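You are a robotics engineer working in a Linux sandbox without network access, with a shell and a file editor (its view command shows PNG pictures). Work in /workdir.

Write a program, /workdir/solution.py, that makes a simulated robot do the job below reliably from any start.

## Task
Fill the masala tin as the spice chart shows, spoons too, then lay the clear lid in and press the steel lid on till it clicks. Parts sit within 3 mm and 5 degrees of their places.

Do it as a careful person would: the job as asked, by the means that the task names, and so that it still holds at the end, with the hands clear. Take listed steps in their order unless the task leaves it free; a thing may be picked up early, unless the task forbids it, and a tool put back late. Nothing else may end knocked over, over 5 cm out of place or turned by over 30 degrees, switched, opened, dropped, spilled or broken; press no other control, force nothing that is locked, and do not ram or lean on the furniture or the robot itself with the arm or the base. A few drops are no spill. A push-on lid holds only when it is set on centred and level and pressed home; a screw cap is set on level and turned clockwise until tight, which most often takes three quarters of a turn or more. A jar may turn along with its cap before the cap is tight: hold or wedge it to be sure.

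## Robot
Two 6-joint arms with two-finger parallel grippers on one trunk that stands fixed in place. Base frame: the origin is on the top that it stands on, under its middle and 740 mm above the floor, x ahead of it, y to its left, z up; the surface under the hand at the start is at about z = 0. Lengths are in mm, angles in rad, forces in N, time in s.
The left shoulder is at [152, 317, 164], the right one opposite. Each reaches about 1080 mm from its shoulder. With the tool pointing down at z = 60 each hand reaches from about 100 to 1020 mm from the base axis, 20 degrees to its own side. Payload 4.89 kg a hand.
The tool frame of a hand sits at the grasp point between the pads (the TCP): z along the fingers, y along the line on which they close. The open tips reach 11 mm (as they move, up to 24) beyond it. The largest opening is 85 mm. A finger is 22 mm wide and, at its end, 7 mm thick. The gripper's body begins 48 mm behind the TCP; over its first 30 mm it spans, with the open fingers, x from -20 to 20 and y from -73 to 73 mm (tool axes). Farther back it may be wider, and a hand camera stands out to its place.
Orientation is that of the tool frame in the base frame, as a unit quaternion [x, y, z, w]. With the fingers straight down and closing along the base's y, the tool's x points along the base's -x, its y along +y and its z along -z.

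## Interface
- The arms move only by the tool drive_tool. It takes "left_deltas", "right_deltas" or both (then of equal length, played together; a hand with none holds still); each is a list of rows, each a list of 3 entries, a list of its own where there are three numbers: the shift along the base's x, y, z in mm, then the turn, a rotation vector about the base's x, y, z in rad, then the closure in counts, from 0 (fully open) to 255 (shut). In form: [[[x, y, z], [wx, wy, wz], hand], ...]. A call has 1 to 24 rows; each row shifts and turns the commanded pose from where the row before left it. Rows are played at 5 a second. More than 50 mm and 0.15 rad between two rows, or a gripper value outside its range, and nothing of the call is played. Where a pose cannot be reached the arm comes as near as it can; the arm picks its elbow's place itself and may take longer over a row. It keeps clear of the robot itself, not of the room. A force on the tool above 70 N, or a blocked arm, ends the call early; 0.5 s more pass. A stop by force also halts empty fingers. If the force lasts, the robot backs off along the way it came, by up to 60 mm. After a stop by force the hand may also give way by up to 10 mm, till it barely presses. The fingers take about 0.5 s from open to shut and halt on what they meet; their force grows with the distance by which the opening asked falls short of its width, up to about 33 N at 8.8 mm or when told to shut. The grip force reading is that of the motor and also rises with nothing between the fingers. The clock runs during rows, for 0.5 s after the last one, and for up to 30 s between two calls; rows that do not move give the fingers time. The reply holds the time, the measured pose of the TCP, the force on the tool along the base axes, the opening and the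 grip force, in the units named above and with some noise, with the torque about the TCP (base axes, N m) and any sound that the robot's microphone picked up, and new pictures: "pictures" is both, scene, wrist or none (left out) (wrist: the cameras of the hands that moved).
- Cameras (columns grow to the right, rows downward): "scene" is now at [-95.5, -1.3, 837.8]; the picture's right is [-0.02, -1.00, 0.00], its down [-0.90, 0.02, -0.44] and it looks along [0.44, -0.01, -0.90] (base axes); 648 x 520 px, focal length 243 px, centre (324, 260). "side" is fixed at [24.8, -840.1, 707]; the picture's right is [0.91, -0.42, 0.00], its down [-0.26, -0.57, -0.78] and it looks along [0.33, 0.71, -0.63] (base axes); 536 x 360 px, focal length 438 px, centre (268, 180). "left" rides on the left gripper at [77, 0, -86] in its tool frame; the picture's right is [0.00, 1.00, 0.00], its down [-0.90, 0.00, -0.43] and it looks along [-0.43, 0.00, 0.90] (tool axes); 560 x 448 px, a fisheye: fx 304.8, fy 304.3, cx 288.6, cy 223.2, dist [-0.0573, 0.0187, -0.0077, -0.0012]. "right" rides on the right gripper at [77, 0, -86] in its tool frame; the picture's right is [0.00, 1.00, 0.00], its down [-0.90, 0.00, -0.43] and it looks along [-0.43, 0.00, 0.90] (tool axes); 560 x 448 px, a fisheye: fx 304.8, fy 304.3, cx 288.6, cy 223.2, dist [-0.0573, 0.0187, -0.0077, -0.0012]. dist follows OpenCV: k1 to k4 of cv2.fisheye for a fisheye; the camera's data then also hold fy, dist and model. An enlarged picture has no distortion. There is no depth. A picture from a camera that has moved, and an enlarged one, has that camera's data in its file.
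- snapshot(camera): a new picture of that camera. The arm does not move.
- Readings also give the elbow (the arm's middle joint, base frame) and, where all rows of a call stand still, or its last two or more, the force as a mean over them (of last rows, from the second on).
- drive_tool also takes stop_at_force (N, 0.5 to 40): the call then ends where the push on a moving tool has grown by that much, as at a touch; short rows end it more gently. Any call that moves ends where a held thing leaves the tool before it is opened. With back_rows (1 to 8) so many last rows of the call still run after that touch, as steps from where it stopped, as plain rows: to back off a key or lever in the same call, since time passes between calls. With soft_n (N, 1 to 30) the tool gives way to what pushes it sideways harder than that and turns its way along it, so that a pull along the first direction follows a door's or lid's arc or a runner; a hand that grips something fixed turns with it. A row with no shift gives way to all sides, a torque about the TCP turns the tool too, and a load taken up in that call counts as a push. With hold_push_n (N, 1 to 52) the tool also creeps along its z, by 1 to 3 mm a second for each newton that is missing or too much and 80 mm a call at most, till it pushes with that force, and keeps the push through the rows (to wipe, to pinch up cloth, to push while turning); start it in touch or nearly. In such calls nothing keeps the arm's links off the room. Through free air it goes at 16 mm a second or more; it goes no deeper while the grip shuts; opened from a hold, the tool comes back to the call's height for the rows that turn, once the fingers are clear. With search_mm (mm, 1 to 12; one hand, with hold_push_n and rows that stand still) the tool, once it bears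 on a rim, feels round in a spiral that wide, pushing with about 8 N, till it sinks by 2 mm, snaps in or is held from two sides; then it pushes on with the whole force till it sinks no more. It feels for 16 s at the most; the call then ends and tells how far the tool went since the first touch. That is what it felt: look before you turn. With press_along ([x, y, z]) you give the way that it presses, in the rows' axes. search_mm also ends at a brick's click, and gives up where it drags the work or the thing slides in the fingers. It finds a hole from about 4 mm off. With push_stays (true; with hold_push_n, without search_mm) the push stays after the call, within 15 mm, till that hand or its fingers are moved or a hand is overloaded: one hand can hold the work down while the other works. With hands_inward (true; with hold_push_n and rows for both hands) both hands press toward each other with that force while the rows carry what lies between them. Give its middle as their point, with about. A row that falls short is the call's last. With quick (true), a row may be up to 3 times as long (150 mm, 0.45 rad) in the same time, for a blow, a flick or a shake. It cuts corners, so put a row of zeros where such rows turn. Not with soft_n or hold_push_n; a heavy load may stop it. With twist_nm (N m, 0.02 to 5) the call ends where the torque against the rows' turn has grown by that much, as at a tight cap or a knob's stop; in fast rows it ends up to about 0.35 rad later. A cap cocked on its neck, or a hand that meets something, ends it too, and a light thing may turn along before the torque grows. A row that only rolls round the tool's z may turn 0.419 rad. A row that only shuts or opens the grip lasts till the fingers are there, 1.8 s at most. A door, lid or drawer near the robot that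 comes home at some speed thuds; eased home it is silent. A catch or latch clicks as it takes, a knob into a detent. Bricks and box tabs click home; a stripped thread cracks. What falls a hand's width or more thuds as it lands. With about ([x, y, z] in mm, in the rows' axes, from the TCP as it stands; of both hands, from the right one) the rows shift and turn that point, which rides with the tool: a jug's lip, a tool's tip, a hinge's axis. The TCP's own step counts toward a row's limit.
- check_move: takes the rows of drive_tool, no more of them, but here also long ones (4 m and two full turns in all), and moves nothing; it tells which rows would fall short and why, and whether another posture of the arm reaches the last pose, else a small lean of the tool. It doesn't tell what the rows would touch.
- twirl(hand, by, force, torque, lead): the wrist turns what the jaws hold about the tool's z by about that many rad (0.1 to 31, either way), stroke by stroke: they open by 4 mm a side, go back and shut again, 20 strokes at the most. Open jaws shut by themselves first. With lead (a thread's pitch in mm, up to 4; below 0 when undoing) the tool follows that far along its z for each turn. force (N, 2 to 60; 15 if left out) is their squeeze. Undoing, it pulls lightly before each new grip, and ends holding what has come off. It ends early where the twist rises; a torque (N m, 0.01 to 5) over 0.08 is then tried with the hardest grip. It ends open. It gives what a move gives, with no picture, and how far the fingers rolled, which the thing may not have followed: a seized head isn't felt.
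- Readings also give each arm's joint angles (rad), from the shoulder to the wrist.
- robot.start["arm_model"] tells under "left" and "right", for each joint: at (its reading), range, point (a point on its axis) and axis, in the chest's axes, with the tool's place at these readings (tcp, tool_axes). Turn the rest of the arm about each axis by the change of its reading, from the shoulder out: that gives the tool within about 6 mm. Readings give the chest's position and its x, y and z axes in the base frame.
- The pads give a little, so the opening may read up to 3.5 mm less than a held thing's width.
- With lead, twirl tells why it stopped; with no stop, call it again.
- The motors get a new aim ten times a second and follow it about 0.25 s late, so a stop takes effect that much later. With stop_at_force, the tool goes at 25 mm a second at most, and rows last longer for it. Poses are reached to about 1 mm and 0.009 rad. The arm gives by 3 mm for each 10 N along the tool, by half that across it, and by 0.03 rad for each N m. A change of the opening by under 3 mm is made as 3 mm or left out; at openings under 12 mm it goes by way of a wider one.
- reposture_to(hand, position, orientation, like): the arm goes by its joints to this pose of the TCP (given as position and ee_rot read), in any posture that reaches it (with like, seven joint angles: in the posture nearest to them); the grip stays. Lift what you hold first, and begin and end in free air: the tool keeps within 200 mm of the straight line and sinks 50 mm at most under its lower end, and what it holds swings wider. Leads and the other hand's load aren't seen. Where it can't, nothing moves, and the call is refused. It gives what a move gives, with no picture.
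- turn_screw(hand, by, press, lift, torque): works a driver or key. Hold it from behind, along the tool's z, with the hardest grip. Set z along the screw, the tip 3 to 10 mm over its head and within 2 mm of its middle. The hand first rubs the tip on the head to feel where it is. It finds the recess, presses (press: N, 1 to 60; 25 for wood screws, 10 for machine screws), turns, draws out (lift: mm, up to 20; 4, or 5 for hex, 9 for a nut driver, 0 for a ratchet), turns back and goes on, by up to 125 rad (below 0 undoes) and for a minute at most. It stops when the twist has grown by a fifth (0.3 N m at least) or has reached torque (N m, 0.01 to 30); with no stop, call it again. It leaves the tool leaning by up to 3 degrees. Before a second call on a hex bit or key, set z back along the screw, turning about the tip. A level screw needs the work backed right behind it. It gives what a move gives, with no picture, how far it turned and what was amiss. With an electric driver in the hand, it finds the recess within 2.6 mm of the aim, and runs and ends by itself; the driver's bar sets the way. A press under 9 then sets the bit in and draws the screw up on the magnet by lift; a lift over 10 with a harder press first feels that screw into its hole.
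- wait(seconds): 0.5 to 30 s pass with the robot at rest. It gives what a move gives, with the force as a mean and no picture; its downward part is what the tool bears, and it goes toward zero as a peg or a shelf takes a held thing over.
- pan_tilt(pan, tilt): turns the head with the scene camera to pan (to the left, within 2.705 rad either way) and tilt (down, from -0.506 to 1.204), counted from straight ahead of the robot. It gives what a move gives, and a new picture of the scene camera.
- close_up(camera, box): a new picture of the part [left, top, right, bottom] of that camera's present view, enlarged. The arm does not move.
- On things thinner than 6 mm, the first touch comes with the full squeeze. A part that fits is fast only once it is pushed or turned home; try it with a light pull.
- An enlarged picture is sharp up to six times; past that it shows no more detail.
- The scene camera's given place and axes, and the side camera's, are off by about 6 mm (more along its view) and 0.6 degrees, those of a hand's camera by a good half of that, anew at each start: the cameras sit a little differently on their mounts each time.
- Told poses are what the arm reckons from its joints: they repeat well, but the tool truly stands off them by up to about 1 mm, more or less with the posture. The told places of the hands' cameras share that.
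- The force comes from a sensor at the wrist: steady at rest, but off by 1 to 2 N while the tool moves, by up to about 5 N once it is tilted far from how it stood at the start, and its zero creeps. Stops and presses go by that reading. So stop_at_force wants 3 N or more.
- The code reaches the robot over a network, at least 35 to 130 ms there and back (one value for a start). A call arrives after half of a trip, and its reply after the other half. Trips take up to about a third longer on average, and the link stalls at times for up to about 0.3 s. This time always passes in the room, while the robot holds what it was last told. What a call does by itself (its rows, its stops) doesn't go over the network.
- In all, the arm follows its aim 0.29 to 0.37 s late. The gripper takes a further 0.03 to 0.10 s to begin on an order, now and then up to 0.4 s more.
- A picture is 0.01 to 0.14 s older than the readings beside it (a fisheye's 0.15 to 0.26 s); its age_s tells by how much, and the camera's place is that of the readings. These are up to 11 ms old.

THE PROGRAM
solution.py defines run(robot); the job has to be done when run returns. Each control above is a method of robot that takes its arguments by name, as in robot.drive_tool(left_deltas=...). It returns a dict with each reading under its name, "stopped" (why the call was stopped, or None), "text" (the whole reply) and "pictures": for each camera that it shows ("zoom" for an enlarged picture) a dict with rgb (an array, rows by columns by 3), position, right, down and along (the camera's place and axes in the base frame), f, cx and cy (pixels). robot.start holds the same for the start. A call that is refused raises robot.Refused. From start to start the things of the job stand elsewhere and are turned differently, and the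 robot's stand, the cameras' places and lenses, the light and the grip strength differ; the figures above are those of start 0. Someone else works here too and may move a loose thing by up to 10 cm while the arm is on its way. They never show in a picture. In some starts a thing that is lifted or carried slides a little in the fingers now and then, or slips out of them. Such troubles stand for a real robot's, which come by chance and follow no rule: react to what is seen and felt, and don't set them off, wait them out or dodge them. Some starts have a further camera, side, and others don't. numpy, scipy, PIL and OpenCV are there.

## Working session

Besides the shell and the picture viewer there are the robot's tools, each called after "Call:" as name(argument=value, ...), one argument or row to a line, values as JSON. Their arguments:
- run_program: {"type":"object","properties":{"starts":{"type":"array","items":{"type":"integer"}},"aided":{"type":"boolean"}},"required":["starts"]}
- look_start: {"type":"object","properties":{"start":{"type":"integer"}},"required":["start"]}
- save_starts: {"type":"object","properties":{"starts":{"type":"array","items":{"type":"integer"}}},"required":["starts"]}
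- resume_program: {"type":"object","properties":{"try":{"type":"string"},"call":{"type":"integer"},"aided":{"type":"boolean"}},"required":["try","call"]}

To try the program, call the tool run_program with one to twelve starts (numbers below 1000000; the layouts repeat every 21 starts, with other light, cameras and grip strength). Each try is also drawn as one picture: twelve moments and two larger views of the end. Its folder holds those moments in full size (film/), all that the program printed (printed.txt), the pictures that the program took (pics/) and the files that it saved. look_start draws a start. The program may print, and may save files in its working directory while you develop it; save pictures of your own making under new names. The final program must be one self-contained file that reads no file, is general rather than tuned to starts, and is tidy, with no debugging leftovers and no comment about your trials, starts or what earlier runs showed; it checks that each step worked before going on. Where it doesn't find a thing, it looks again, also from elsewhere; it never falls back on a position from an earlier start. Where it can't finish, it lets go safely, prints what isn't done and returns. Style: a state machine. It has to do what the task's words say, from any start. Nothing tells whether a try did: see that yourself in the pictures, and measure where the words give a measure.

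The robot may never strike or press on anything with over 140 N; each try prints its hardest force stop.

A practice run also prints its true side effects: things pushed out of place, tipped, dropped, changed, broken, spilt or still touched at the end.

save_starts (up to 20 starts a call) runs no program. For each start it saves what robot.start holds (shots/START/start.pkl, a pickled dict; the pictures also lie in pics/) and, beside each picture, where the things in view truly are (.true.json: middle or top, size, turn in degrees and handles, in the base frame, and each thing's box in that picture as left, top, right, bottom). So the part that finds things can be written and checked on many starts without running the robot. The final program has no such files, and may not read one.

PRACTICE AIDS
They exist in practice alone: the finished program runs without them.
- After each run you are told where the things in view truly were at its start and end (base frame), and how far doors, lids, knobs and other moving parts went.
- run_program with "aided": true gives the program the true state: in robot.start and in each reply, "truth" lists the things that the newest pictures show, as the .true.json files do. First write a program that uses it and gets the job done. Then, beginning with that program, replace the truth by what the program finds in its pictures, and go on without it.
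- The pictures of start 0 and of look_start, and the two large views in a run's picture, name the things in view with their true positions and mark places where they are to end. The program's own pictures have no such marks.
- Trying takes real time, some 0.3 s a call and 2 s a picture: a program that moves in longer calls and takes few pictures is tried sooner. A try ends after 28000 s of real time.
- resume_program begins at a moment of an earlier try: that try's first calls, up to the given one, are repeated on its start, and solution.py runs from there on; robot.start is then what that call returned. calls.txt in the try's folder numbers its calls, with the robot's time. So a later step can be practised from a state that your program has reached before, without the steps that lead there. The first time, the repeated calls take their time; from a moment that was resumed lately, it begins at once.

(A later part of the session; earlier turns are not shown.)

```bash
cd /workdir; cat src/7_job.py
```

```text
# ---------------------------------------------------------------------------------- the job

SLOT_ORDER = (0, 3, 4, 2, 1, 5, 6)  # the leaflet's order; 0 is the middle, then clockwise from the far side


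class State(Enum):
    SURVEY = auto()
    READ_CHART = auto()
    SEARCH = auto()
    CALIBRATE = auto()
    CHOOSE = auto()
    EXAMINE = auto()
    APPROACH = auto()
    GRASP = auto()
    SET_ASIDE = auto()
    TURN_OVER = auto()
    PUT = auto()
    INSPECT = auto()
    NUDGE_CUP = auto()
    NUDGE_SPOON = auto()
    PRESS = auto()
    RECOVER = auto()
    FINISH = auto()


@dataclass(eq=False)
class Step:
    """One part to be put in its place; slot is where that is on the chart."""
    kind: Kind
    spice: str = ""
    slot: int = 0
    thing: Thing = None
    tries: Counter = field(default_factory=Counter)
    failed: list = field(default_factory=list)

    def __str__(self):
        return f"{self.spice} {self.kind.name}".strip()


class Job:
    """The state machine. Each state is the method of its name, and returns the next state."""

    def __init__(self, robot):
        self.rig = Rig(robot)
        self.world = self.rig.world
        self.arm = self.world.arms[0]
        self.steps, self.step = [], None
        self.pattern_yaw = 0.0
        self.closed = False
        self.placing = self.pick = self.hold = None
        self.last_seen = self.tin_seen_by = None
        self.strayed = set()  # kinds of which a part has gone missing above the table
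        self.troubles = []

    def run(self):
        state = State.SURVEY
        for _ in range(600):
            if state is State.FINISH:
                break
            try:
                state = getattr(self, state.name.lower())()
            except Trouble as trouble:
                print(f"{state.name.lower()}: {trouble}")
                self.troubles.append(trouble)
                state = State.RECOVER if len(self.troubles) < 25 else State.FINISH
        self.finish()

    # What is where

    @property
    def tin(self):
        return self.world.all(TIN)[0]

    @property
    def calibrated(self):
        return all(arm.camera_error is not None for arm in self.world.arms)

    def contents(self):
        held = self.hold and self.hold.thing
        return [thing for thing in self.world.things if thing.kind is not TIN and thing is not held
                and thing.place[2] > 0 and apart(thing.place, self.tin.place) < TIN.radius]

    def missing(self):
        kinds = COUNTS if self.calibrated else [TIN]
        return [kind for kind in kinds if len(self.world.all(kind)) < COUNTS[kind]]

    def fallen(self):
        return [thing for thing in self.world.things if thing.fallen]

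    def places(self, step):
        """Where a step's part belongs in the tin and, for a spoon, also the middle of its cup."""
        place = self.tin.place + (RING_RADIUS if step.slot else 0) * heading(self.pattern_yaw - (step.slot - 1) * np.pi / 3)
        if step.kind is not SPOON:
            return [place + SEATS[TIN, step.kind] * UP]
        cups = [cup.place for cup in self.world.all(CUP) if apart(cup.place, place) < 10]
        return [middle + SPICE_TOP * UP for middle in [place + TIN_FLOOR * UP, *cups]]

    def target(self, step):
        """Where to leave a step's part; a spoon goes a hair toward its bowl, for the fingers' sake."""
        yaw = self.pattern_yaw - np.pi / 2
        return Thing(step.kind, np.mean(self.places(step), 0) - 0.6 * (step.kind is SPOON) * heading(yaw), yaw, step.spice)

    def is_placed(self, step):
        """Whether a step's part is in its place; the margins widen once it has been corrected a few times."""
        if step.thing is None or step.thing.place[2] != self.target(step).place[2]:
            return False
        patience = min(step.tries["nudge"] + max(step.tries["put"] - 1, 0), 3) / 3
        margin = {CUP: 1.6 + 1.1 * patience, SPOON: 1.9 + patience}.get(step.kind, 4.5)
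        askew = step.kind is SPOON and abs(wrap(step.thing.yaw - self.target(step).yaw)) > 0.045 + 0.035 * patience
        return not askew and all(apart(step.thing.place, place) < margin for place in self.places(step))

    def use(self, arm):
        """Makes this the working arm, with the other one out of its way."""
        if arm is not self.arm:
            self.arm.park()
            self.arm = arm

    def look_at(self, aim, distance, arms=None, turn=None, pitch=0.0):
        """Brings a hand over a point and returns its view; turn asks for a turn of the wrist."""
        yaws, pitches = np.array(list(product(around(24), np.radians([0, 20, -20, 35, -35, 50])))).T
        options = []
        for arm in arms or self.world.arms:
            poses = arm.unwound(backed_off(np.column_stack([np.tile(aim, (len(yaws), 1)), yaws, pitches]), distance))
            room, own = self.world.margins(arm, poses, WIDE_OPEN)
            own = np.minimum(own, self.world.margins(arm, poses, WIDE_OPEN, sight_line(distance))[1] + 10)
            costs = 0.2 * effort(poses, arm.pose) if turn is None else 90 * np.abs(twist(arm.hand, poses) - turn)
            costs += 400 * np.abs(pitches - pitch)
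            options += [(cost + 60 * (arm is not self.arm), arm, pose)
                        for cost, pose, fits in zip(costs, poses, (room > 12) & (own > 0)) if fits]
        for _, arm, pose in sorted(options, key=lambda option: option[0])[:4]:
            self.use(arm)
            path = arm.route(pose)
            if path:
                arm.follow(path)
                if arm.opening < WIDE_OPEN - 5:
                    arm.set_opening(WIDE_OPEN)
                return arm.look()
        return None

    def scene(self, pan=0.0, tilt=1.15):
        return self.rig.view(self.rig.call("pan_tilt", pan=pan, tilt=tilt)["pictures"]["scene"])

    def close_up(self, scene, points):
        """The scene camera's enlarged view of these points."""
        pixels = np.clip(scene.project(points), 0, scene.sight.shape[::-1])
        box = [*pixels.min(0).tolist(), *pixels.max(0).tolist()]
        return self.rig.view(self.rig.call("close_up", camera="scene", box=box)["pictures"]["zoom"])

    def note_table(self, view, kinds=COUNTS):
        for thing in take_stock(view, self.world, kinds, self.strayed):
            self.forget(thing)

    def note_tin(self, view, weight=1.0):
        """Measures the tin and what shows in it, which counts with this weight; returns what was not found."""
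        tin, contents = self.tin, sorted(self.contents(), key=lambda thing: -thing.place[2])
        lids = [thing for thing in contents if thing.kind in LIDS]
        landmark = lids[0] if lids and lids[0].kind is STEEL_LID else tin
        found = locate(view, self.world, landmark, [tin, *contents])
        if found is None:
            return [landmark]
        shift = (found.place - tin.place) * [1, 1, 0]
        for thing in (tin, *contents):
            thing.place = thing.place + shift
        landmark.place, unseen = found.place, []
        for thing in [] if self.hold else lids[:1] or contents:
            found = measure(view, thing)
            if found is None:
                unseen.append(thing)
            else:
                thing.place = thing.place + weight * (found.place - thing.place)
                thing.yaw += weight * wrap(found.yaw - thing.yaw)
        return unseen

    def suspect(self, view):
        """Marks the likeliest place at which a strayed part may lie askew, to be examined."""
        kinds = [kind for kind in self.missing() if kind in self.strayed]
        if kinds and TIN not in self.missing() and not self.fallen():
            places = [np.r_[place[:2], 20] for place in (self.last_seen, self.tin.place, *odd_spots(view, self.world))
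                      if all(apart(place, mirage) > 50 for mirage in self.world.mirages)]
            places.sort(key=lambda place: apart(place, self.last_seen))
            self.world.things += [Thing(kinds[0], place, fallen=True) for place in places[:1]]

    def forget(self, thing):
        """Strikes a part that is not where it was from the world, together with what lay in it."""
        self.last_seen = thing.place
        self.strike([thing] + [other for other in self.world.things if (thing.kind, other.kind) in SEATS
                               and other.place[2] > thing.place[2] and apart(other.place, thing.place) < thing.kind.radius])

    def strike(self, lost):
        self.strayed |= {thing.kind for thing in lost if thing.place[2] > 0 or thing.fallen or thing.upset}
        self.world.things = [thing for thing in self.world.things if thing not in lost]
        for step in self.steps:
            if step.thing in lost:
                step.thing = None

    # The states

    def survey(self):
        """Finds the table and its walls, and clears the arms away from the view."""
        self.world.table = find_table([self.scene()])
        for arm in self.world.arms:
            arm.set_opening(WIDE_OPEN)
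            arm.choose_rest()
        self.world.table = find_table([self.scene(0.5), self.scene()])
        self.pattern_yaw = self.world.table.yaw
        return State.READ_CHART

    def read_chart(self):
        """Finds the two boards and turns the chart into the list of steps."""
        for pan in (self.world.table.yaw, self.world.table.yaw - 0.4, self.world.table.yaw + 0.4):
            scene = self.scene(pan, 0.9)
            self.world.boards = find_boards(scene, self.world.table)
            if not self.world.boards:
                continue
            self.world.table.reach_under(self.world.boards)
            chart = self.world.boards[0]
            reading = read_chart(self.close_up(scene, chart.corners(30)), chart)
            if reading:
                spices, with_spoon = reading
                self.steps = ([Step(CUP, spices[slot], slot) for slot in SLOT_ORDER]
                              + [Step(SPOON, spices[slot], slot) for slot in with_spoon]
                              + [Step(CLEAR_LID), Step(STEEL_LID)])
                return State.SEARCH
        raise Trouble("the spice chart could not be read")

    def search(self):
        """Looks over the table until every part is accounted for; before the calibration, only for the tin."""
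        for pan in (0, 0.4, -0.4):
            if TIN in self.missing() and not self.calibrated:
                self.note_table(self.scene(pan), [TIN])
        cells = grid([-120, -760], [680, 800], 20)
        wanted = np.minimum(self.world.table.inset(cells), from_feet(cells)) > 20
        focus, spread = (np.array([280, 0]), 500) if self.last_seen is None else (self.last_seen, 120)
        for distance in (200, 140, 260):
            unseen = wanted.copy()
            for _ in range(14):
                if self.fallen() or not self.missing():
                    return State.CHOOSE if self.calibrated else State.CALIBRATE
                unseen &= self.world.room(cells + 2 * UP) > 10
                if not unseen.any():
                    break
                need = ndimage.gaussian_filter(unseen * np.exp(-apart(cells, focus) / spread), 3) * unseen
                aim = cells[np.unravel_index(np.argmax(need), need.shape)]
                unseen[apart(cells, aim) < 50] = False
                view = self.look_at(aim, distance)
                if view is not None:
                    self.note_table(view, COUNTS if self.calibrated else [TIN])
                    self.suspect(view)
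                    seen = view.without(self.world.all(TIN)).sample(cells)[1] & view.sample(cells + 40 * UP)[1]
                    seen &= view.grain(cells) < 1.1
                    unseen[ndimage.binary_erosion(seen, border_value=1)] = False
        print("Not found:", ", ".join(kind.name for kind in self.missing()))
        return State.FINISH

    def calibrate(self):
        """Learns how a hand's camera sits on its mount, from views of the tin's rim from all sides."""
        arm = min(self.world.arms, key=lambda arm: (arm.camera_error is not None, arm is not self.arm))
        sightings = []
        for turn, distance in ((2.2, 150), (1.1, 60), (0, 170), (-1.1, 60), (-2.2, 110)):
            view = self.look_at(self.tin.place + TIN.height * UP, distance, [arm], turn)
            found = view and measure(view, self.tin, 35, least_score=0.45)
            if found:
                self.tin.place = found.place * [1, 1, 0]
                sightings.append((view, arm.axes, found))
        error, disagreement = fit_camera(sightings) if len(sightings) > 2 else (None, np.inf)
        if disagreement > 0.6 + 0.1 * len(self.troubles):
            self.forget(self.tin)
            raise Trouble("the tin did not stay in its place for the calibration")
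        arm.camera_error = error
        views = [view.corrected(axes, error) for view, axes, _ in sightings]
        self.world.boards = [fit_board(views, board) for board in self.world.boards]
        self.note_tin(views[-1])
        for view in views:
            self.note_table(view)
        return State.CHOOSE if self.calibrated else State.CALIBRATE

    def choose(self):
        """Takes the first step that is not done."""
        if self.fallen():
            return State.EXAMINE
        if self.missing():
            return State.SEARCH
        self.strayed, self.world.mirages = set(), []
        name_cups(self.world)
        self.bind_parts()
        covered = max([0] + [index for index, step in enumerate(self.steps)
                             if step.kind in LIDS and step.thing in self.contents()])
        open_steps = [step for step in self.steps[covered:] if not self.is_placed(step)]
        if not open_steps:
            return State.PRESS
        self.step = step = max(open_steps, key=lambda step: step.thing.upset)
        if max(step.tries["put"], step.tries["nudge"]) > 7 or step.tries["approach"] > 24:
            return State.FINISH
        if step.kind not in LIDS and not step.thing.upset and length(step.thing.place - self.target(step).place) < 15:
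            return State.NUDGE_CUP if step.kind is CUP else State.NUDGE_SPOON
        return State.APPROACH

    def bind_parts(self):
        for step in self.steps:
            if step.kind is CUP:
                step.thing = next(cup for cup in self.world.all(CUP) if cup.spice == step.spice)
            elif step.thing is None:
                spare = [thing for thing in self.world.all(step.kind) if all(thing is not each.thing for each in self.steps)]
                step.thing = min(spare, key=lambda thing: apart(thing.place, self.target(step).place))

    def examine(self):
        """Looks at a fallen part from several sides, to learn how it has landed."""
        thing, views = self.fallen()[0], []
        kind = thing.kind
        distance, pitch = (85, 0.0) if kind is SPOON else (110 + kind.radius / 2, -0.35)
        for turn in (2.4, 0.8, -0.8, -2.4):
            view = self.look_at(thing.place + kind.middle, distance, [self.arm] if views else None, turn, pitch)
< truncated lines 315-353 >
...    if self.missing():
                return State.SEARCH
            turn = wrap(thing.yaw - before.yaw) if grip.turn is not None else 0.0
            if apart(thing.place, before.place) > 12 or abs(turn) > 0.3:
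                return State.CHOOSE
            self.pick.pose = grip.poses(arm, thing, self.pick.pose[4], self.pick.pose[3:4] + turn)[0]
            if apart(thing.place, before.place) < 3 and abs(turn) < 0.1:
                name_cups(self.world)
                return State.GRASP if thing.kind is not CUP or thing.spice == self.step.spice else State.CHOOSE
            arm.move(grip.hover(self.pick.pose))
        return State.CHOOSE

    def reachable(self, picks):
        """The best pick that its arm has a way to, with that way."""
        for pick in varied([replace(pick, score=pick.score - 20 * pick.count_like(self.step.failed)) for pick in picks], 6):
            self.use(pick.arm)
            path = pick.arm.route(pick.grip.hover(pick.pose), then=[pick.pose, shifted(pick.pose, 14 * UP)],
                                  opening=pick.opening)
            if path:
                return pick, path
        return None

    def grasp(self):
        """Lowers the fingers round the part, shuts them if it is between them, and lifts it a little."""
        arm, pick, thing = self.arm, self.pick, self.pick.thing
        hover = pick.grip.hover(pick.pose)
        if arm.move(hover, pick.pose, step=5, stop_at_force=6) and effort(arm.pose, pick.pose) > 3:
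            self.step.failed.append(pick)
            arm.move(hover)
            raise Trouble(f"the fingers met something on the way to the {thing}")
        view = unblocked(arm.look(), self.world, thing)
        found = measure(view, thing) if measurable(view, thing) else thing
        if found is None or apart(found.place, thing.place) > (6 if thing.flipped else 3):
            self.step.failed.append(pick)
            arm.move(hover)
            return State.CHOOSE
        pick.pose = shifted(pick.pose, found.place - thing.place)
        thing.place = found.place
        arm.trim(pick.pose)
        LOG['F']=arm.reading('force')
        arm.set_opening(pick.grip.shut)
        if not pick.grip.holds(arm):
            self.step.failed.append(pick)
            arm.set_opening(pick.opening)
            arm.move(hover)
            raise Trouble(f"the fingers did not close on the {thing}")
        self.hold = Hold(arm, thing, pick.grip)
        if pick.direct and thing.flipped:
            return State.TURN_OVER
        by_tin = apart(thing.place, self.tin.place) < TIN.radius + thing.upset * thing.kind.radius
        lowest = thing.place[2] + thing.kind.waist - thing.kind.middle_height(thing.tilt)
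        arm.move(shifted(arm.pose, max(14, by_tin * (TIN.height + 12 - lowest)) * UP), step=7)
        return State.PUT if pick.direct else State.SET_ASIDE

    def check_hold(self, view):
        """Measures how the part lies in the hand; tells whether that is still much as it was taken."""
        hold, pose = self.hold, self.arm.pose
        if not hold.grip.holds(self.arm):
            raise Trouble(f"the {hold.thing} has slipped out")
        found = measure_held(view, hold.carried(pose))
        return hold.note(found) < 4 if found else self.step.tries["put"] > 3

    def carry(self, goal, then):
        """Takes the held part to a pose, if it can without passing over other parts."""
        hold = self.hold
        loose = [thing for thing in self.world.loose() if thing not in (hold.thing, self.tin)]

        def beside(things, poses):
            places = poses[:, :3] + turned(hold.offset, poses[:, 3])
            gaps = [apart(places, thing.place) - thing.kind.radius - hold.thing.kind.radius for thing in things]
            return np.min([*gaps, np.full(len(poses), 99)], 0)

        shunned = [] if hold.thing.kind in LIDS else [loose + [self.tin], loose + self.contents()]
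        for things in (*shunned, loose, []):
            path = self.arm.route(goal, hold.load(), [hold.thing], then, partial(beside, things))
            if path:
                self.arm.follow(path, step=22)
                return True
        return False

    def lower(self, pose, beyond=4):
        """Lowers the held part until it bears on something; returns how far short of the pose that was."""
        self.arm.lift(pose[2] - beyond - self.arm.position[2], 4, stop_at_force=4)
        return self.arm.position[2] - pose[2]

    def let_go(self, opening):
        thing, found = self.hold.thing, self.hold.carried(self.arm.pose)
        self.arm.set_opening(opening)
        thing.place, thing.yaw = np.r_[found.place[:2], self.world.support(thing.kind, found.place)], found.yaw
        thing.fallen, self.hold = thing.upset, None

    def set_aside(self):
        """Puts the held part on a free spot, to be taken again with a better grip."""
        hold = self.hold
        for _, pose in zip(range(5), spots_aside(self.world, hold, self.placing)):
            if self.carry(shifted(pose, 14 * UP), [pose, hold.grip.hover(pose)]):
                self.lower(pose, beyond=14)
                self.let_go(hold.grip.opening)
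                self.arm.move(hold.grip.hover(self.arm.pose))
                return State.CHOOSE
        raise Trouble(f"there is no free spot for the {hold.thing}")

    def turn_over(self):
        """Tips a spoon that lies upside down over its bowl's edge, so that it settles the right way up."""
        arm, spoon = self.arm, self.hold.thing
        arm.move(*somersault(self.pick.pose, spoon), step=15)
        self.let_go(BY_FOOT.opening)
        self.forget(spoon)
        arm.move(shifted(arm.pose, 50 * UP), step=15)
        return State.SEARCH

    def put_poses(self, yaws=None):
        """The poses that leave the held part in its place, best first."""
        hold, target = self.hold, self.target(self.step)
        if hold.thing.kind is SPOON:
            yaws = np.array([target.yaw - hold.turn])
        poses = hold.poses(target.place, around(240) if yaws is None else yaws)
        scores = rate_puts(self.world, self.arm, poses, hold.thing, hold.grip, target, -2.5)
        scores -= 0.4 * np.abs(poses[:, 3] - self.arm.pose[3])
        return [poses[index] for index in np.argsort(-scores) if np.isfinite(scores[index])]

    def tin_has_stayed(self, above):
        """Looks past a held lid that is about to hide the tin."""
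        for side in (1, -1):
            if self.carry(shifted(above, 60 * side * heading(above[3] + np.pi / 2)), [above]):
                found = measure(self.arm.look().without([self.hold.carried(self.arm.pose)]), self.tin)
                return found is not None and apart(found.place, self.tin.place) < 4
        return True

    def wind_in(self, above):
        """Circles down past the rim of the tin, which leaves the clear lid little play; tells whether it got in."""
        helix = [shifted(above, 2.2 * heading(turn) - (11 + 1.1 * turn) * UP) for turn in np.linspace(0, 2.5 * np.pi, 11)]
        return not self.arm.move(*helix, shifted(above, -21 * UP), step=4, stop_at_force=15)

    def set_in(self, pose, above):
        """Lowers the held part from above its place, and lets go of it if it gets there."""
        arm, kind = self.arm, self.step.kind
        self.rig.heard_click = False
        if kind is CLEAR_LID and not self.wind_in(above) or self.lower(pose) > (8.5 if kind in LIDS else 2.5):
            arm.move(above, step=15)
            return False
        if kind is not CLEAR_LID:
            arm.trim(pose)
        self.let_go(self.hold.grip.width + RELEASE)
        arm.lift(20, 8)
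        return True

    def put(self):
        """Carries the part over its place, lines it up by sight, and sets it down."""
        arm, step = self.arm, self.step
        step.tries["put"] += 1
        poses = self.check_hold(arm.look()) and self.put_poses()
        if not poses:
            return State.SET_ASIDE
        if step.kind in LIDS and not self.tin_has_stayed(over_tin(poses[0], self.target(step))):
            self.tin_seen_by = None
            return State.SET_ASIDE
        for pose in poses[:60:15]:
            if self.carry(over_tin(pose, self.target(step)), [pose]):
                break
        else:
            return State.SET_ASIDE
        for _ in range(4):
            view = arm.look()
            if step.kind not in LIDS and self.tin in self.note_tin(view):
                self.tin_seen_by = None
                return State.SET_ASIDE
            poses = self.check_hold(view) and self.put_poses(pose[3] + np.radians(np.arange(-8, 9)))
            if not poses:
                return State.SET_ASIDE
            pose, above = poses[0], over_tin(poses[0], self.target(step))
            lined_up = apart(above, arm.pose) < 5
            arm.move(above)
            if lined_up and self.set_in(pose, above):
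                return State.INSPECT
            if lined_up and step.kind in LIDS:
                break
        self.tin_seen_by = None
        return State.SET_ASIDE

    def inspect(self):
        """Measures everything in the tin from above, and from a second side before it finds fault."""
        arm = self.arm
        if arm.pose[2] < TIN.height + 50:
            arm.lift(TIN.height + 55 - arm.pose[2], 25)
        other_side, looks = np.copysign(1.2, -twist(arm.hand, arm.pose)[0]), 1
        for turn in (None, other_side, -other_side):
            view = self.look_at(self.tin.place + TIN.height * UP, 75, [arm], turn)
            unseen = self.note_tin(view, 1 / looks) if view is not None else [self.tin]
            if not unseen:
                self.tin_seen_by = arm
                if looks > 1 or all(self.is_placed(step) for step in self.steps if step.thing in self.contents()):
                    return State.CHOOSE
                looks += 1
        for thing in unseen if looks == 1 else []:
            self.forget(thing)
        return State.CHOOSE

    def reach_over(self, start, end, opening):
        """Brings a hand over the start of a short level stroke; returns the stroke's poses for that hand."""
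        for arm, turn in product(sorted(self.world.arms, key=lambda arm: arm is not self.arm), (0, np.pi)):
            first = arm.unwound(np.array([start + [0, 0, 0, turn, 0]]))[0]
            above, last = shifted(first, 45 * UP), first + end - start
            if self.world.margins(arm, np.array([above, first, last]), opening)[1].min() >= 0:
                self.use(arm)
                path = arm.route(above, then=[first, last])
                if path:
                    arm.follow(path)
                    arm.set_opening(opening)
                    return first, last
        raise Trouble(f"the {self.step} is out of reach")

    def nudge_cup(self):
        """Slides a cup in the tin to its place by spreading the fingertips inside it."""
        cup, target = self.step.thing, self.target(self.step)
        self.step.tries["nudge"] += 1
        spread = 2 * (np.sqrt(CUP.rings[0][0] ** 2 - FINGER_HALF_WIDTH ** 2) - 7) + 0.8
        height, yaw = (CUP.height - 4 + tip_reach(spread)) * UP, bearing(target.place - cup.place) + np.pi / 2
        start, end = self.reach_over(*(np.r_[thing.place + height, yaw, 0] for thing in (cup, target)), 20)
        if measure(self.arm.look(), cup) and not self.arm.move(start, step=5, stop_at_force=5):
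            self.arm.move(end, step=3)
            self.arm.trim(end)
            self.arm.set_opening(spread)
            self.arm.set_opening(24)
        return State.INSPECT

    def nudge_spoon(self):
        """Slides and turns a spoon in its cup with the shut fingertips resting on it."""
        spoon, target = self.step.thing, self.target(self.step)
        self.step.tries["nudge"] += 1
        start = np.r_[spoon.place + (SPOON.height + tip_reach(0)) * UP, spoon.yaw, 0]
        stroke = np.r_[(target.place - spoon.place)[:2], 0, wrap(target.yaw - spoon.yaw), 0]
        start, _ = self.reach_over(start, start + stroke, 0)
        arm = self.arm
        if arm.move(shifted(start, 5 * UP), shifted(start, -4 * UP), step=3, stop_at_force=3) and arm.pose[2] < start[2] + 3:
            arm.lift(-1.5, 2)
            arm.glide(stroke)
        return State.INSPECT

    def press(self):
        """Presses on the steel lid's knob with the shut fingers until the lid clicks home."""
        self.step = step = self.steps[-1]
        step.tries["press"] += 1
        if step.tries["press"] > 4:
            return State.FINISH
        arm = self.arm
        knob = arm.unwound(np.array([[*(step.thing.place + (STEEL_LID.height + tip_reach(0)) * UP), arm.pose[3], 0]]))[0]
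        above = shifted(knob, 25 * UP)
        arm.set_opening(0)
        arm.travel(above)
        arm.move(shifted(knob, -8 * UP), step=3, stop_at_force=4)
        arm.drive(arm.still(20), hold_push_n=50)
        self.closed = self.rig.heard_click
        arm.take_aim(arm.pose)
        arm.move(above)
        return State.FINISH if self.closed else State.INSPECT

    def recover(self):
        """Gets the hand into a known state after something went wrong."""
        arm, hold = self.arm, self.hold
        if not self.steps:
            return State.SURVEY if len(self.troubles) < 3 else State.FINISH
        if hold and hold.grip.holds(arm):
            arm.lift(max(TIN.height + 15 - hold.carried(arm.pose).place[2], 0), 15)
            self.note_tin(arm.look().without([hold.carried(arm.pose)]))
            self.tin_seen_by = None
            return State.SET_ASIDE
        if hold:
            hold.thing.place = hold.carried(arm.pose).place
            self.forget(hold.thing)
            self.hold = self.tin_seen_by = None
        if arm.pose[2] < 150:
            arm.move(backed_off(arm.pose, (150 - arm.pose[2]) / np.cos(arm.pose[4])), step=15)
        thing = self.step and self.step.thing
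        if not self.calibrated or self.missing():
            return State.SEARCH
        if thing and (thing.upset or thing in self.world.loose()):
            self.forget(thing)
            return State.SEARCH
        return State.INSPECT

    def finish(self):
        """Leaves the hands empty and clear, and tells what is not done."""
        try:
            if self.hold:
                self.lower(shifted(self.arm.pose, -self.hold.carried(self.arm.pose).place[2] * UP))
                self.let_go(self.hold.grip.width + 2 * RELEASE)
                self.arm.move(backed_off(self.arm.pose, 50), step=15)
            self.arm.park()
        except Trouble as trouble:
            print(f"The hand could not be cleared: {trouble}")
        if self.closed:
            print("The tin is filled and closed.")
        elif self.steps and not self.missing():
            left = [f"place the {step}" for step in self.steps if not self.is_placed(step)]
            print("Not done:", ", ".join(left + ["press the steel lid on"]))
        else:
            print("Not done: the tin is not filled and closed.")


def run(robot):
    Job(robot).run()
```

```bash
cd /workdir; sed -n 305,358p src/7_job.py; cat src/4c_tipped.py
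```

```text
                spare = [thing for thing in self.world.all(step.kind) if all(thing is not each.thing for each in self.steps)]
                step.thing = min(spare, key=lambda thing: apart(thing.place, self.target(step).place))

    def examine(self):
        """Looks at a fallen part from several sides, to learn how it has landed."""
        thing, views = self.fallen()[0], []
        kind = thing.kind
        distance, pitch = (85, 0.0) if kind is SPOON else (110 + kind.radius / 2, -0.35)
        for turn in (2.4, 0.8, -0.8, -2.4):
            view = self.look_at(thing.place + kind.middle, distance, [self.arm] if views else None, turn, pitch)
            views += [view] if view else []
        self.strike([thing])
        found = kind is SPOON and side_up(views, thing) or find_askew(views, self.world, kind, thing.place, self.rig.random)
        if found is None:
            self.world.mirages.append(thing.place)
        else:
            self.world.things.append(found)
        return State.CHOOSE if len(self.world.mirages) < 12 else State.FINISH

    def approach(self):
        """Brings the open hand just over the part, and checks that the part is where it was."""
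        step, thing = self.step, self.step.thing
        step.tries["approach"] += 1
        self.placing = Righting(self.world) if thing.flipped else Placing(self.world, thing, self.target(step))
        direct = [] if thing.tilt else list(self.placing.picks(thing))
        easy = [pick for pick in direct if pick.roomy and not pick.count_like(step.failed)]
        self.pick, path = (self.reachable(easy) or self.reachable(direct + list(shifting_picks(self.world, thing)))
                           or (None, None))
        if self.pick is None:
            raise Trouble(f"the {thing} is out of reach")
        if self.pick.direct and (self.tin_seen_by is None or thing.kind in LIDS and self.tin_seen_by is not self.arm):
            return State.INSPECT
        arm, grip = self.arm, self.pick.grip
        arm.set_opening(self.pick.opening)
        arm.follow(path)
        for _ in range(3):
            before, view = replace(thing), arm.look()
            shown = unblocked(view, self.world, thing)
            found = locate(shown, self.world, thing) if measurable(shown, thing) else thing
            if found is None:
                step.failed.append(self.pick)
            if thing in self.contents() and (found is None or apart(found.place, thing.place) > 6):
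                return State.INSPECT
            if found is None:
                self.forget(thing)
                return State.SEARCH
            thing.place, thing.yaw = found.place, found.yaw
            self.note_table(view)
            if self.missing():
                return State.SEARCH
            turn = wrap(thing.yaw - before.yaw) if grip.turn is not None else 0.0
            if apart(thing.place, before.place) > 12 or abs(turn) > 0.3:
                return State.CHOOSE
            self.pick.pose = grip.poses(arm, thing, self.pick.pose[4], self.pick.pose[3:4] + turn)[0]


# ---------------------------------------------------------------------------------- parts that have landed askew

SPOKES = heading(around(24))
HANDLE_LOOP = np.clip(SPOKES * [1.1, 3, 0], -1, 1) * [11, HANDLE_HALF_WIDTH, 0] + [10, 0, SPOON.height]
LOOPS = {  # the edges of each kind
    CUP: [28.6 * SPOKES + 40 * UP, 27 * SPOKES, 26.3 * SPOKES + SPICE_TOP * UP],
    SPOON: [10 * SPOKES + [-BOWL_OFFSET, 0, 10], 6.5 * SPOKES + [-BOWL_OFFSET, 0, 0], HANDLE_LOOP],
    CLEAR_LID: [91 * SPOKES + 3 * UP, 9 * SPOKES + 18 * UP],
    STEEL_LID: [94.7 * SPOKES + 14.8 * UP, 99 * SPOKES, 15 * SPOKES + 36 * UP]}
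STEEPEST = {CUP: 1.53, SPOON: np.pi, CLEAR_LID: 0.45, STEEL_LID: 0.45}
FIT_ROUNDS = (  # the blur of the edges in pixels, how many lies are kept, and how often each is varied
    (3.5, 2000, 20), (2.5, 500, 30), (1.8, 120, 60), (1.2, 30, 100), (0.8, 10, 200), (0.5, 1, 1))


@dataclass
class Lies:
    """A batch of ways in which a part might lie: where its middle is, and its own axes."""
    kind: Kind
    middles: np.ndarray
    axes: np.ndarray

    @classmethod
    def scattered(cls, world, kind, centre, random, reach=95, count=200_000):
        """Lies on the table or on the tin's floor, or perched in the tin or on its rim."""
        least = np.cos(STEEPEST[kind])
        tilts = np.arccos(least + (1 - least) * random.uniform(-0.3, 1.1, count).clip(0, 1))
        ways, spins, sides = random.uniform(-np.pi, np.pi, (3, count))
        lies = cls(kind, centre * [1, 1, 0] + reach * np.sqrt(random.random((count, 1))) * heading(sides),
                   Rotation.from_euler("ZYZ", np.column_stack([ways, tilts, spins])).as_matrix())
        lies.middles[:, 2] = -(lies.axes[:, 2] @ (np.concatenate(LOOPS[kind]) - kind.middle).T).min(1)
        for tin in world.all(TIN):
            perches = TIN_FLOOR + random.uniform(-60 if kind is CUP else 20, 62, count).clip(0)
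            lies.middles[:, 2] += perches * (apart(lies.middles, tin.place) < TIN.radius)
        return lies

    def __getitem__(self, index):
        return Lies(self.kind, self.middles[index], self.axes[index])

    @property
    def tilts(self):
        return np.arccos(self.axes[..., 2, 2].clip(-1, 1))

    def varied(self, spread, random):
        """The lies, each moved by about so many mm; a third of a cup's have its mouth and foot changed over."""
        turns = random.normal(0, spread / self.kind.radius, self.middles.shape)
        turns[::3, 0] += np.pi * (self.kind is CUP)
        return Lies(self.kind, random.normal(self.middles, spread), self.axes @ Rotation.from_rotvec(turns).as_matrix())

    def rate(self, view, picture):
        """How well the edges of a picture bear out each lie."""
        loops = np.array(LOOPS[self.kind])
        points = loops - self.kind.middle
        rays = np.einsum("ni,nij->nj", view.position - self.middles, self.axes)[:, None, None] - points
        shown = ((rays * SPOKES).sum(-1) > 0) | ((rays[..., 2] > 0) == (loops[..., 2] > 0))
        if self.kind is CUP:
            to_mouth = (CUP.height - SPICE_TOP) / np.maximum(rays[:, 2, :, 2:], 1)
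            shown[:, 2] = apart(loops[2] + to_mouth * rays[:, 2], UP) < 25
        pixels = view.project(self.middles[:, None] + points.reshape(-1, 3) @ self.axes.transpose(0, 2, 1))
        edges = cv2.remap(picture, pixels.astype(np.float32), None, cv2.INTER_LINEAR).reshape(rays.shape)
        spots = (pixels @ [1, 1j]).reshape(shown.shape)
        along = np.roll(spots, 1, -1) - np.roll(spots, -1, -1) + 1e-6
        fits = -((edges @ [1, 1j, 0]) * along.conj() / along).real - 0.2 * edges[..., 2]
        girths = length(np.diff(loops, axis=1)).mean(1) * len(SPOKES)
        return ((shown * fits * np.abs(along)).sum(2) / (2 * girths)).sum(1) * view.grain(self.middles)


def edge_picture(view, world, blur):
    """The edges of a whole picture, as edge_field gives them, in two channels; and what is seen in a third.

    The tin's rim, which would pass for a lid, counts as not seen.
    """
    colours, seen = cv2.GaussianBlur(view.log, None, 0.8), (view.sight > 1000).astype(np.uint8)
    for tin in world.all(TIN):
        for pixel in view.project(tin.contour()[0]).astype(int):
            cv2.circle(seen, pixel, 7, 0, cv2.FILLED)
    slopes = np.gradient(colours, axis=1) + 1j * np.gradient(colours, axis=0)
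    edges = (slopes ** 2).mean(-1) / ((np.abs(slopes) ** 2).mean(-1) + EDGE_STEP ** 2) * seen
    return cv2.GaussianBlur(np.dstack([edges.real, edges.imag, seen]).astype(np.float32), None, blur)


def best_lie(views, world, kind, centre, random):
    """The lie near a centre that fits the views best, and its score."""
    lies = Lies.scattered(world, kind, centre, random)
    for blur, kept, copies in FIT_ROUNDS:
        steady = (lies.tilts < STEEPEST[kind] + 0.04 + 0.02 * blur) | (lies.tilts > np.pi - 0.1 - 0.05 * blur)
        lies = lies[steady & (np.minimum(world.room(lies.middles), from_feet(lies.middles)) > kind.middle[2] - 4)]
        if not len(lies.middles):
            return None, 0.0
        batches = [lies[first:first + 2000] for first in range(0, len(lies.middles), 2000)]
        pictures = [edge_picture(view, world, blur) for view in views]
        scores = np.mean([np.concatenate([batch.rate(view, picture) for batch in batches])
                          for view, picture in zip(views, pictures)], 0)
        scores[lies.tilts > STEEPEST[kind] + 1] *= 0.68  # an upright cup has all the edges of one that is upside down
        best = np.argsort(-scores)[:kept]
        lie, lies = lies[best[0]], lies[np.repeat(best, copies)].varied(0.9 * blur, random)
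    return lie, scores.max()


def find_askew(views, world, kind, centre, random):
    """A part near a centre that these views show and the world does not hold, however it lies."""
    others = [thing for thing in world.things if thing.kind is not TIN and (kind is CUP or thing.place[2] == 0)]
    views = [view.without(world.boards, rims=others) for view in views]
    lie, score = best_lie(views, world, kind, centre, random) if len(views) > 1 else (None, 0.0)
    DBG.append((score, lie and lie.middles.copy(), lie and lie.tilts))
    if lie is None or score < 0.22:
        return None
    thing = Thing(kind, lie.middles - kind.middle, bearing(lie.axes[:, 2]), tilt=lie.tilts)
    if kind is SPOON:
        downhill = -np.sign(lie.axes[2, 0]) * lie.axes[:, 0]
        thing.yaw, thing.tilt = bearing(downhill), np.arcsin(-downhill[2])
    elif thing.tilt * kind.radius < 8 and thing.place[2] < world.support(kind, thing.place) + 3.5:
        thing.place[2], thing.tilt = world.support(kind, thing.place), 0.0
    if kind is CUP:
        thing.colours = [np.zeros(3)] if thing.tilt else [spice_colour(view, thing) for view in views]
    return thing


def odd_spots(view, world):
    """Places on the table where something at least as large as a cup shows that the world does not hold."""
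    points = grid(view.position - 300, view.position + 300, 4)
    colours, seen = view.without(world.things + world.boards).sample(points)
    seen &= (view.grain(points) < SEARCH_GRAIN) & (world.table.inset(points) > 30) & (from_feet(points) > 20)
    odd = seen & ~is_bare(0.8 * (cv2.GaussianBlur(colours, None, 1) - view.table_colour))
    hidden = points[ndimage.uniform_filter(odd.astype(float), 8) > 0.8]
    return (hidden + (view.position - hidden) * CUP.radius / view.position[2]) * [1, 1, 0]
```

```bash
cd /workdir; cat src/4a_vision.py src/4b_chart.py
```

```text
# ---------------------------------------------------------------------------------- finding and measuring parts

EDGE_STEP = 0.05  # the change of log colour over a pixel that makes half an edge
CUP_INNER_EDGE = (1.6, 1.5)  # how far inside and under the outer one it runs
SEARCH_GRAIN = 1.3  # the largest size of a pixel at which small parts are looked for


def edge_field(view, points):
    """Over a grid: how clear an edge there is, with twice the angle of its normal as a phase; and what is seen."""
    colours, seen = view.sample(points)
    colours = cv2.GaussianBlur(colours, None, 0.6)
    slopes = sum(unit * np.gradient(colours, axis=axis) for axis, unit in enumerate((1, 1j)))
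    slopes *= np.clip(view.grain(points) / length(points[1, 0] - points[0, 0]), 1, 2.5)[..., None]
    edges = (slopes ** 2).mean(-1) / ((np.abs(slopes) ** 2).mean(-1) + EDGE_STEP ** 2)
    return ndimage.gaussian_filter((edges * seen).astype(np.complex64), 0.8), seen


def match(view, thing, reach, pitch):
    """Slides a part's contour about its place; returns the places, how well it fits at each, and at which yaw."""
    half, span = int(thing.kind.radius / pitch) + 2, int(reach / pitch)
    points = thing.place + pitch * grid([-half - span] * 2, [half + span + 1] * 2, 1) + thing.rim_height * UP
    edges, seen = edge_field(view, points)
    scores, yaws = [], thing.yaw + around(36 if thing.kind is SPOON else 1)
    for yaw in yaws:
        contour, normals = replace(thing, place=np.zeros(3), yaw=yaw).contour()
        cells = tuple(np.round(half - contour[:, :2] / pitch).astype(int).T)
        kernel = np.zeros((2 * half + 1,) * 2, np.complex64)
        np.add.at(kernel, cells, np.exp(-2j * bearing(normals)) / len(contour))
        visible = fftconvolve(seen.astype(np.float32), np.abs(kernel), "valid")
        scores.append(fftconvolve(edges, kernel, "valid").real / np.maximum(visible, 0.4))
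    places = points[half:-half, half:-half] - thing.rim_height * UP
    return places, np.max(scores, 0), yaws[np.argmax(scores, 0)]


def edge_clearness(colours, spacing):
    """From 0 to 1, how clear an edge there is along rows of colours that have so many samples to a pixel."""
    slopes = length(ndimage.gaussian_filter1d(colours, spacing / 2, axis=1, order=1)) * spacing / np.sqrt(3)
    return ndimage.gaussian_filter1d(slopes / (slopes + EDGE_STEP), spacing / 3, axis=1)


def trace(view, thing):
    """Where the edge lies along each normal of a part's contour: points, normals, offsets, and clearness.

    Both edges of a cup's thin rim count together; of the edges of other rims, the outer one is taken.
    """
    points, normals = thing.contour()
    edges, outward = (((0, 0), CUP_INNER_EDGE), 0) if thing.kind is CUP else (((0, 0),), 0.35)
    grain = float(np.median(view.grain(points)))
    reach, step = max(2.0, 2.5 * grain), grain / 3
    offsets = np.arange(-reach - 3 * grain, reach + 3 * grain, step)
    along, clearness = np.cross(UP, normals)[:, None] * max(grain, 0.6), 0
    for inward, lower in edges:
        rays = points[:, None] + normals[:, None] * (offsets[:, None] - inward) - lower * UP
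        colours = np.mean([view.sample(rays + side * along)[0] for side in (-1, 0, 1)], 0)
        clearness += edge_clearness(colours, grain / step) / len(edges)
    crests = (clearness == ndimage.maximum_filter1d(clearness, 3, axis=1)) & (np.abs(offsets) < reach)
    peaks = np.argmax((crests * clearness * (1 + outward * offsets / reach))[:, 1:-1], 1) + 1
    rows, seen = np.arange(len(peaks)), view.sample(rays)[1].all(1)
    before, at, after = (clearness[rows, peaks + shift] for shift in (-1, 0, 1))
    found = offsets[peaks] + step * np.clip((after - before) / (4 * at - 2 * before - 2 * after + 1e-9), -0.5, 0.5)
    weights = np.clip(4 * at - 1.2, 0, 1) * crests[rows, peaks]
    return points[seen], normals[seen], found[seen], weights[seen]


def refine(view, thing):
    """Fits a part to the edges near its contour; returns it and the share of its contour that they bear out."""
    thing, share, loose = replace(thing), 0.0, view.slack > 0
    for _ in range(3):
        points, normals, offsets, weights = trace(view, thing)
        seen = len(points) / len(thing.contour()[0])
        if seen < 0.1:
            return thing, 0.0
        sight = points - view.position
        rise, turn = -(normals * sight).sum(1) / sight[:, 2], np.cross(points - thing.place, normals)[:, 2] / 20
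        effects = np.column_stack([normals[:, :2], rise * loose, turn, np.full(len(points), not loose)])
        stiffness = np.diag([0.05, 0.05, 0.05, 0.05, 0.04 * len(points) / seen])
        tolerance, change = max(0.6, 0.9 * float(np.median(view.grain(points)))), np.zeros(5)
        for widen in (3, 2, 1.5, 1.5):
            trust = weights / (1 + ((offsets - effects @ change) / (widen * tolerance)) ** 2) ** 2
            change = np.linalg.solve(effects.T * trust @ effects + stiffness, effects.T * trust @ offsets)
        thing.place, thing.yaw = thing.place + change[:3], thing.yaw + change[3] / 20
        share = (weights * (np.abs(offsets - effects @ change) < 1.5 * tolerance)).mean() * min(1, seen / 0.25)
    return thing, share


def measure(view, thing, reach=7, least_score=0.3, least_share=0.45):
    """The part as this view shows it, if it is within reach of where it should be."""
    fits = []
    for height in np.linspace(-view.slack, view.slack, 2 * int(view.slack / 2) + 1):
        raised = replace(thing, place=thing.place + height * UP)
        places, scores, yaws = match(view, raised, reach, 1.0)
        best = np.unravel_index(np.argmax(scores - 0.03 * length(places - thing.place) / reach), scores.shape)
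        fits.append((scores[best], replace(thing, place=places[best], yaw=yaws[best])))
    score, found = max(fits, key=lambda fit: fit[0])
    found, share = refine(view, found)
    found.share, found.score = share, score
    return found if score > least_score and share > least_share else None


def measure_held(view, thing):
    """The same for a part in the fingers; of a spoon, only the two ends show between the pads."""
    if thing.kind is not SPOON:
        return measure(view, thing, 13)
    step, ahead = 0.2, heading(thing.yaw)
    along, slides = np.arange(-36, 36, step), np.arange(-12, 12, step)
    line = thing.place + SPOON.height * UP + along[:, None] * ahead
    colours = view.sample(line + np.linspace(-2, 2, 7)[:, None, None] * np.cross(UP, ahead))[0].mean(0)
    clearness = edge_clearness(colours[None], view.grain(thing.place) / step)[0]
    scores = sum(np.interp(slides + end, along, clearness) for end in (-SPOON.radius, SPOON.radius)) / 2
    best = np.argmax(scores - 0.015 * np.abs(slides))
    DBG.append((slides[best], scores[best]))
    return replace(thing, place=thing.place + slides[best] * ahead) if scores[best] > 0.35 else None


def is_bare(colour):
    """Whether a colour, taken against the table's, is that of the table in light or shade."""
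    return (length(tint(colour)) < 0.06) & (colour.mean(-1) < 0.3)


def spice_colour(view, cup):
    return view.colour(cup.circle(11, (SPICE_TOP + CUP.height) / 2))


def looks_right(view, thing):
    """Whether the colours within a part's contour are those of its kind."""
    kind, loose = thing.kind, thing.place[2] == 0
    if kind is CUP:
        return not is_bare(spice_colour(view, thing))
    if kind is SPOON:
        ahead = heading(thing.yaw)
        body = [view.colour(thing.circle(5, 8) - BOWL_OFFSET * ahead), view.colour(thing.circle(2, 10) + 11 * ahead)]
        steel = all(length(tint(colour)) < 0.35 and not is_bare(colour) for colour in body)
        return steel and (is_bare(view.colour(thing.circle(25, 0))) or not loose)
    disc = view.colour(thing.circle(55, kind.rim[1]))
    if kind is CLEAR_LID:
        return not loose or length(tint(disc)) < 0.1 and not is_bare(view.colour(thing.circle(6, kind.height)))
    knob = view.colour(thing.circle(6, kind.rim[1] + STEEL_LID.height - STEEL_LID.rim[1]))
    darker = (disc - knob).mean()
    return not is_bare(disc) and (darker > 0.5 if kind is STEEL_LID else darker < 0.5)


def well_seen(view, thing):
    near = view.grain(thing.place) < (SEARCH_GRAIN if thing.kind is not TIN else 5)
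    return near and view.sees(thing.contour()[0]).mean() > (0.85 if thing.kind is SPOON and not thing.fallen else 0.55)


def unblocked(view, world, thing):
    """A view less the tin, where that stands before a part on the table."""
    return view.without(tin for tin in world.all(TIN) if thing.place[2] == 0
                        and apart(tin.place, view.position) < apart(thing.place, view.position) + 25
                        and apart(tin.place, thing.place) > TIN.radius)


def measurable(view, thing):
    grazing = thing.flipped and view.position[2] < apart(view.position, thing.place)
    return not thing.tilt and not grazing and view.sees(thing.contour()[0]).mean() > 0.3


def spot(view, world, kind, centre, reach, fallen=False):
    """Yields parts of a kind near a centre that the world does not hold yet.

    A fallen part is also looked for inside others, and a fallen spoon on less evidence, as it gets examined.
    """
    score, share = {CUP: (0.52, 0.45), SPOON: (0.45, 0.6) if fallen else (0.5, 0.8)}.get(kind, (0.42, 0.45))
    areas = [(view.without(world.loose() + world.boards), centre, reach, score)]
    areas += [(view, host.place + SEATS[host.kind, kind] * UP, play(host.kind, kind), score if kind is CUP else 0.62)
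              for host in world.things
              if fallen and (host.kind, kind) in SEATS and apart(host.place, centre) < reach + host.kind.radius]
    for shown, middle, reach, score in areas:
        places, scores, yaws = match(shown, Thing(kind, middle), reach, np.clip(kind.radius / 15, 1.4, 3))
        peaks = (scores == ndimage.maximum_filter(scores, 9)) & (scores > 0.35) & (world.table.inset(places) > -20)
        for index in np.argsort(-scores[peaks])[:20]:
            thing = Thing(kind, places[peaks][index], yaws[peaks][index], fallen=fallen)
            known = any(apart(other.place, thing.place) < 1.8 * kind.rim[0] for other in world.all(kind))
            if known or world.support(kind, thing.place) > middle[2] or not well_seen(shown, thing):
                continue
            found = measure(shown, thing, 4, score, share)
            if found and world.could_hold(found):
                found.place[2] = middle[2]
                DBG.append((found, scores[peaks][index], looks_right(shown, found)))
                if looks_right(shown, found):
                    yield found


def locate(view, world, thing, carried=()):
    """The part where it should be, or else nearby, where it may have been moved with what it carries."""
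    with world.changed([thing, *carried]):
        nearby = spot(view, world, thing.kind, thing.place, 140) if carried or thing.place[2] == 0 else iter(())
        return measure(view, thing) or next(nearby, None)


def side_up(views, spoon):
    """The spoon, lying that way up for which views from different sides agree on its place."""
    fits = [(1.8, None)]
    for flipped in (False, True):
        found = [fit for fit in (measure(view, replace(spoon, flipped=flipped), 12) for view in views) if fit]
        if len(found) > 1:
            places = np.array([fit.place for fit in found])
            middle = np.median(places, 0)
            fits.append((np.median(apart(places, middle)), replace(found[0], place=middle, fallen=False)))
    DBG.append(fits)
    return min(fits, key=lambda fit: fit[0])[1]


def take_stock(view, world, kinds, strayed=()):
    """Measures the loose parts of these kinds again and adds missing ones; returns those gone from their place.

    The strayed kinds are also looked for inside other parts.
    """
    gone = []
    for kind in kinds:
        count = COUNTS[kind]
        for thing in world.all(kind):
            shown = view.without([other for other in world.loose() + world.boards if other is not thing])
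            if thing.place[2] == 0 and kind is not TIN and well_seen(shown, thing):
                found = measure(shown, thing)
                thing.misses = 0 if found else thing.misses + 1
                if found:
                    thing.place, thing.yaw = found.place, found.yaw
                    thing.colours += [spice_colour(shown, thing)] if kind is CUP else []
                elif thing.misses > 1 or not looks_right(shown, thing):
                    gone.append(thing)
        if len(world.all(kind)) < count:
            reach = 420 if kind is not TIN else 700
            for found in spot(view, world, kind, view.position * [1, 1, 0], reach, kind in strayed):
                found.colours = [spice_colour(view, found)] if kind is CUP else []
                world.things.append(found)
                if len(world.all(kind)) == count:
                    break
    return gone


def name_cups(world):
    cups = world.all(CUP)
    weights = [min(len(cup.colours), 4) for cup in cups]
    for cup, spice in zip(cups, name_spices([np.nanmedian(cup.colours, 0) for cup in cups], weights)):
        cup.spice = spice


def fit_camera(sightings):
    """How a hand's camera is shifted and turned on its mount, and how far the views then still disagree.

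    A sighting is a view, the tool's axes at the time, and the tin as that view shows it.
    """
    rays = []
    for view, axes, tin in sightings:
        points, normals, offsets, weights = trace(view, tin)
        rays.append((view.position, axes, (points + normals * offsets[:, None] - view.position) @ axes, weights))

    def misfits(unknowns):
        shift, turn, middle = np.split(unknowns, [3, 6])
        rows = []
        for position, axes, sight, weights in rays:
            camera, sight = position + axes @ shift, Rotation.from_rotvec(turn).apply(sight) @ axes.T
            points = camera + sight * (TIN.rim[1] - camera[2]) / sight[:, 2:]
            rows.append((apart(points, middle) - TIN.rim[0]) * weights)
        return rows

    spreads = np.array([4, 4, 4, 0.005, 0.005, 0.0005])  # a round rim tells nothing of a roll about the tool's z
    fit = least_squares(lambda unknowns: np.concatenate([*misfits(unknowns), unknowns[:6] / spreads]),
                        np.r_[np.zeros(6), sightings[0][2].place[:2]], loss="soft_l1", f_scale=0.5, x_scale="jac")
    return fit.x[:6], max(np.median(np.abs(row)) for row in misfits(fit.x))


# ---------------------------------------------------------------------------------- reading the chart

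CHART_WIDTH, LEAFLET_WIDTH = 300.0, 420.0
CHART_MIDDLE, CHART_RING, CHART_DISC = 139.5, 84.0, 38.0
SPICE_COLOURS = {
    "salt": (180, 182, 182), "chilli": (141, 43, 34), "coriander": (154, 136, 91), "mustard": (38, 33, 34),
    "turmeric": (167, 130, 24), "cumin": (92, 66, 44), "cardamom": (96, 122, 59)}


def name_spices(colours, weights=1):
    """The spice for each of seven log colours, judged against each other."""
    known, colours = np.log(np.array(list(SPICE_COLOURS.values())) + 8), np.array(colours)
    offsets = (colours - colours.mean(0))[:, None] - (known - known.mean(0))
    costs = length(tint(offsets)) ** 2 + 0.5 * offsets.mean(-1) ** 2
    return [list(SPICE_COLOURS)[index] for index in linear_sum_assignment((costs.T * weights).T)[1]]


def sheet_fit(view, width, feet, yaw, inset):
    """For each foot, how much whiter all four edges of a sheet that stands there are inside than outside."""
    sheet = Board(width, np.zeros(3), yaw)
    whiteness, seen = [], True
    for margin in (-inset, inset):
        corners = sheet.corners(margin)
        border = np.linspace(corners, np.roll(corners, 1, 0), 10)[1:-1].reshape(-1, 3)
        colours, plain = view.sample(feet[:, None] + border)
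        whiteness.append(colours.min(-1))
        seen &= plain
    edges = (np.tanh((whiteness[0] - whiteness[1]) / 0.4) * seen).reshape(len(feet), -1, 4).mean(1)
    return (edges.mean(1) + edges.min(1)) / 2


def fit_board(views, board, rise=0):
    """The board lined up closely with its sheet's edges; rise makes up for a camera that is not calibrated."""
    for step in (7, 5, 3, 2, 1):
        feet = board.foot + step * np.array(list(product(range(-2, 3), range(-2, 3), range(-rise, rise + 1))))
        yaws = board.yaw + step * np.linspace(-0.007, 0.007, 5)
        scores = np.array([sum(sheet_fit(view, board.width, feet, yaw, step + 1) for view in views) for yaw in yaws])
        turn, index = np.unravel_index(np.argmax(scores), scores.shape)
        board = Board(board.width, feet[index], yaws[turn])
    return board


def find_boards(view, table):
    """The spice chart and the leaflet, or nothing if either is not in view."""
    feet, boards = turned(grid([250, -700], [750, 700], 9).reshape(-1, 3).T[..., None], table.yaw), []
    for width in (LEAFLET_WIDTH, CHART_WIDTH):
        yaws = table.yaw + np.radians(np.arange(-16, 17, 4))
        scores = np.array([sheet_fit(view, width, feet, yaw, 10) for yaw in yaws])
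        turn, index = np.unravel_index(np.argmax(scores), scores.shape)
        if scores[turn, index] < 0.3:
            return []
        boards.append(fit_board([view], Board(width, feet[index], yaws[turn])))
        boards[-1].score = scores[turn, index]
        feet = feet[apart(feet, boards[0].foot) > CHART_WIDTH]
    return boards[::-1]


def read_chart(view, chart):
    """The spice in each slot and the slots with a spoon; slot 0 is the middle, then clockwise from the top."""
    chart, colours, icons = fit_board([view], chart, rise=2), [], []
    disc = grid([-1, -1], [1, 1], 0.05).reshape(-1, 3)
    disc = disc[length(disc) < 0.8]
    icon = (np.abs(disc[:, 0]) < 0.5) & (np.abs(disc[:, 1] + 0.55) < 0.15)
    for middle in [np.zeros(3), *(CHART_RING * heading(np.pi / 2 - around(6)))]:
        right, up, _ = (middle + CHART_DISC * disc).T
        samples, seen = view.sample(chart.point(right, CHART_MIDDLE + up)[None])
        if not seen.all():
            return None
        colours.append(np.median(samples[0], 0))
        icons.append((length(samples[0, icon] - colours[-1]) > 0.4).mean())
    with_spoon = np.flatnonzero(np.array(icons) > 0.2).tolist()
    DBG.append((colours, icons, chart))
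    return (name_spices(colours), with_spoon) if len(with_spoon) == COUNTS[SPOON] else None
DBG=[]
```

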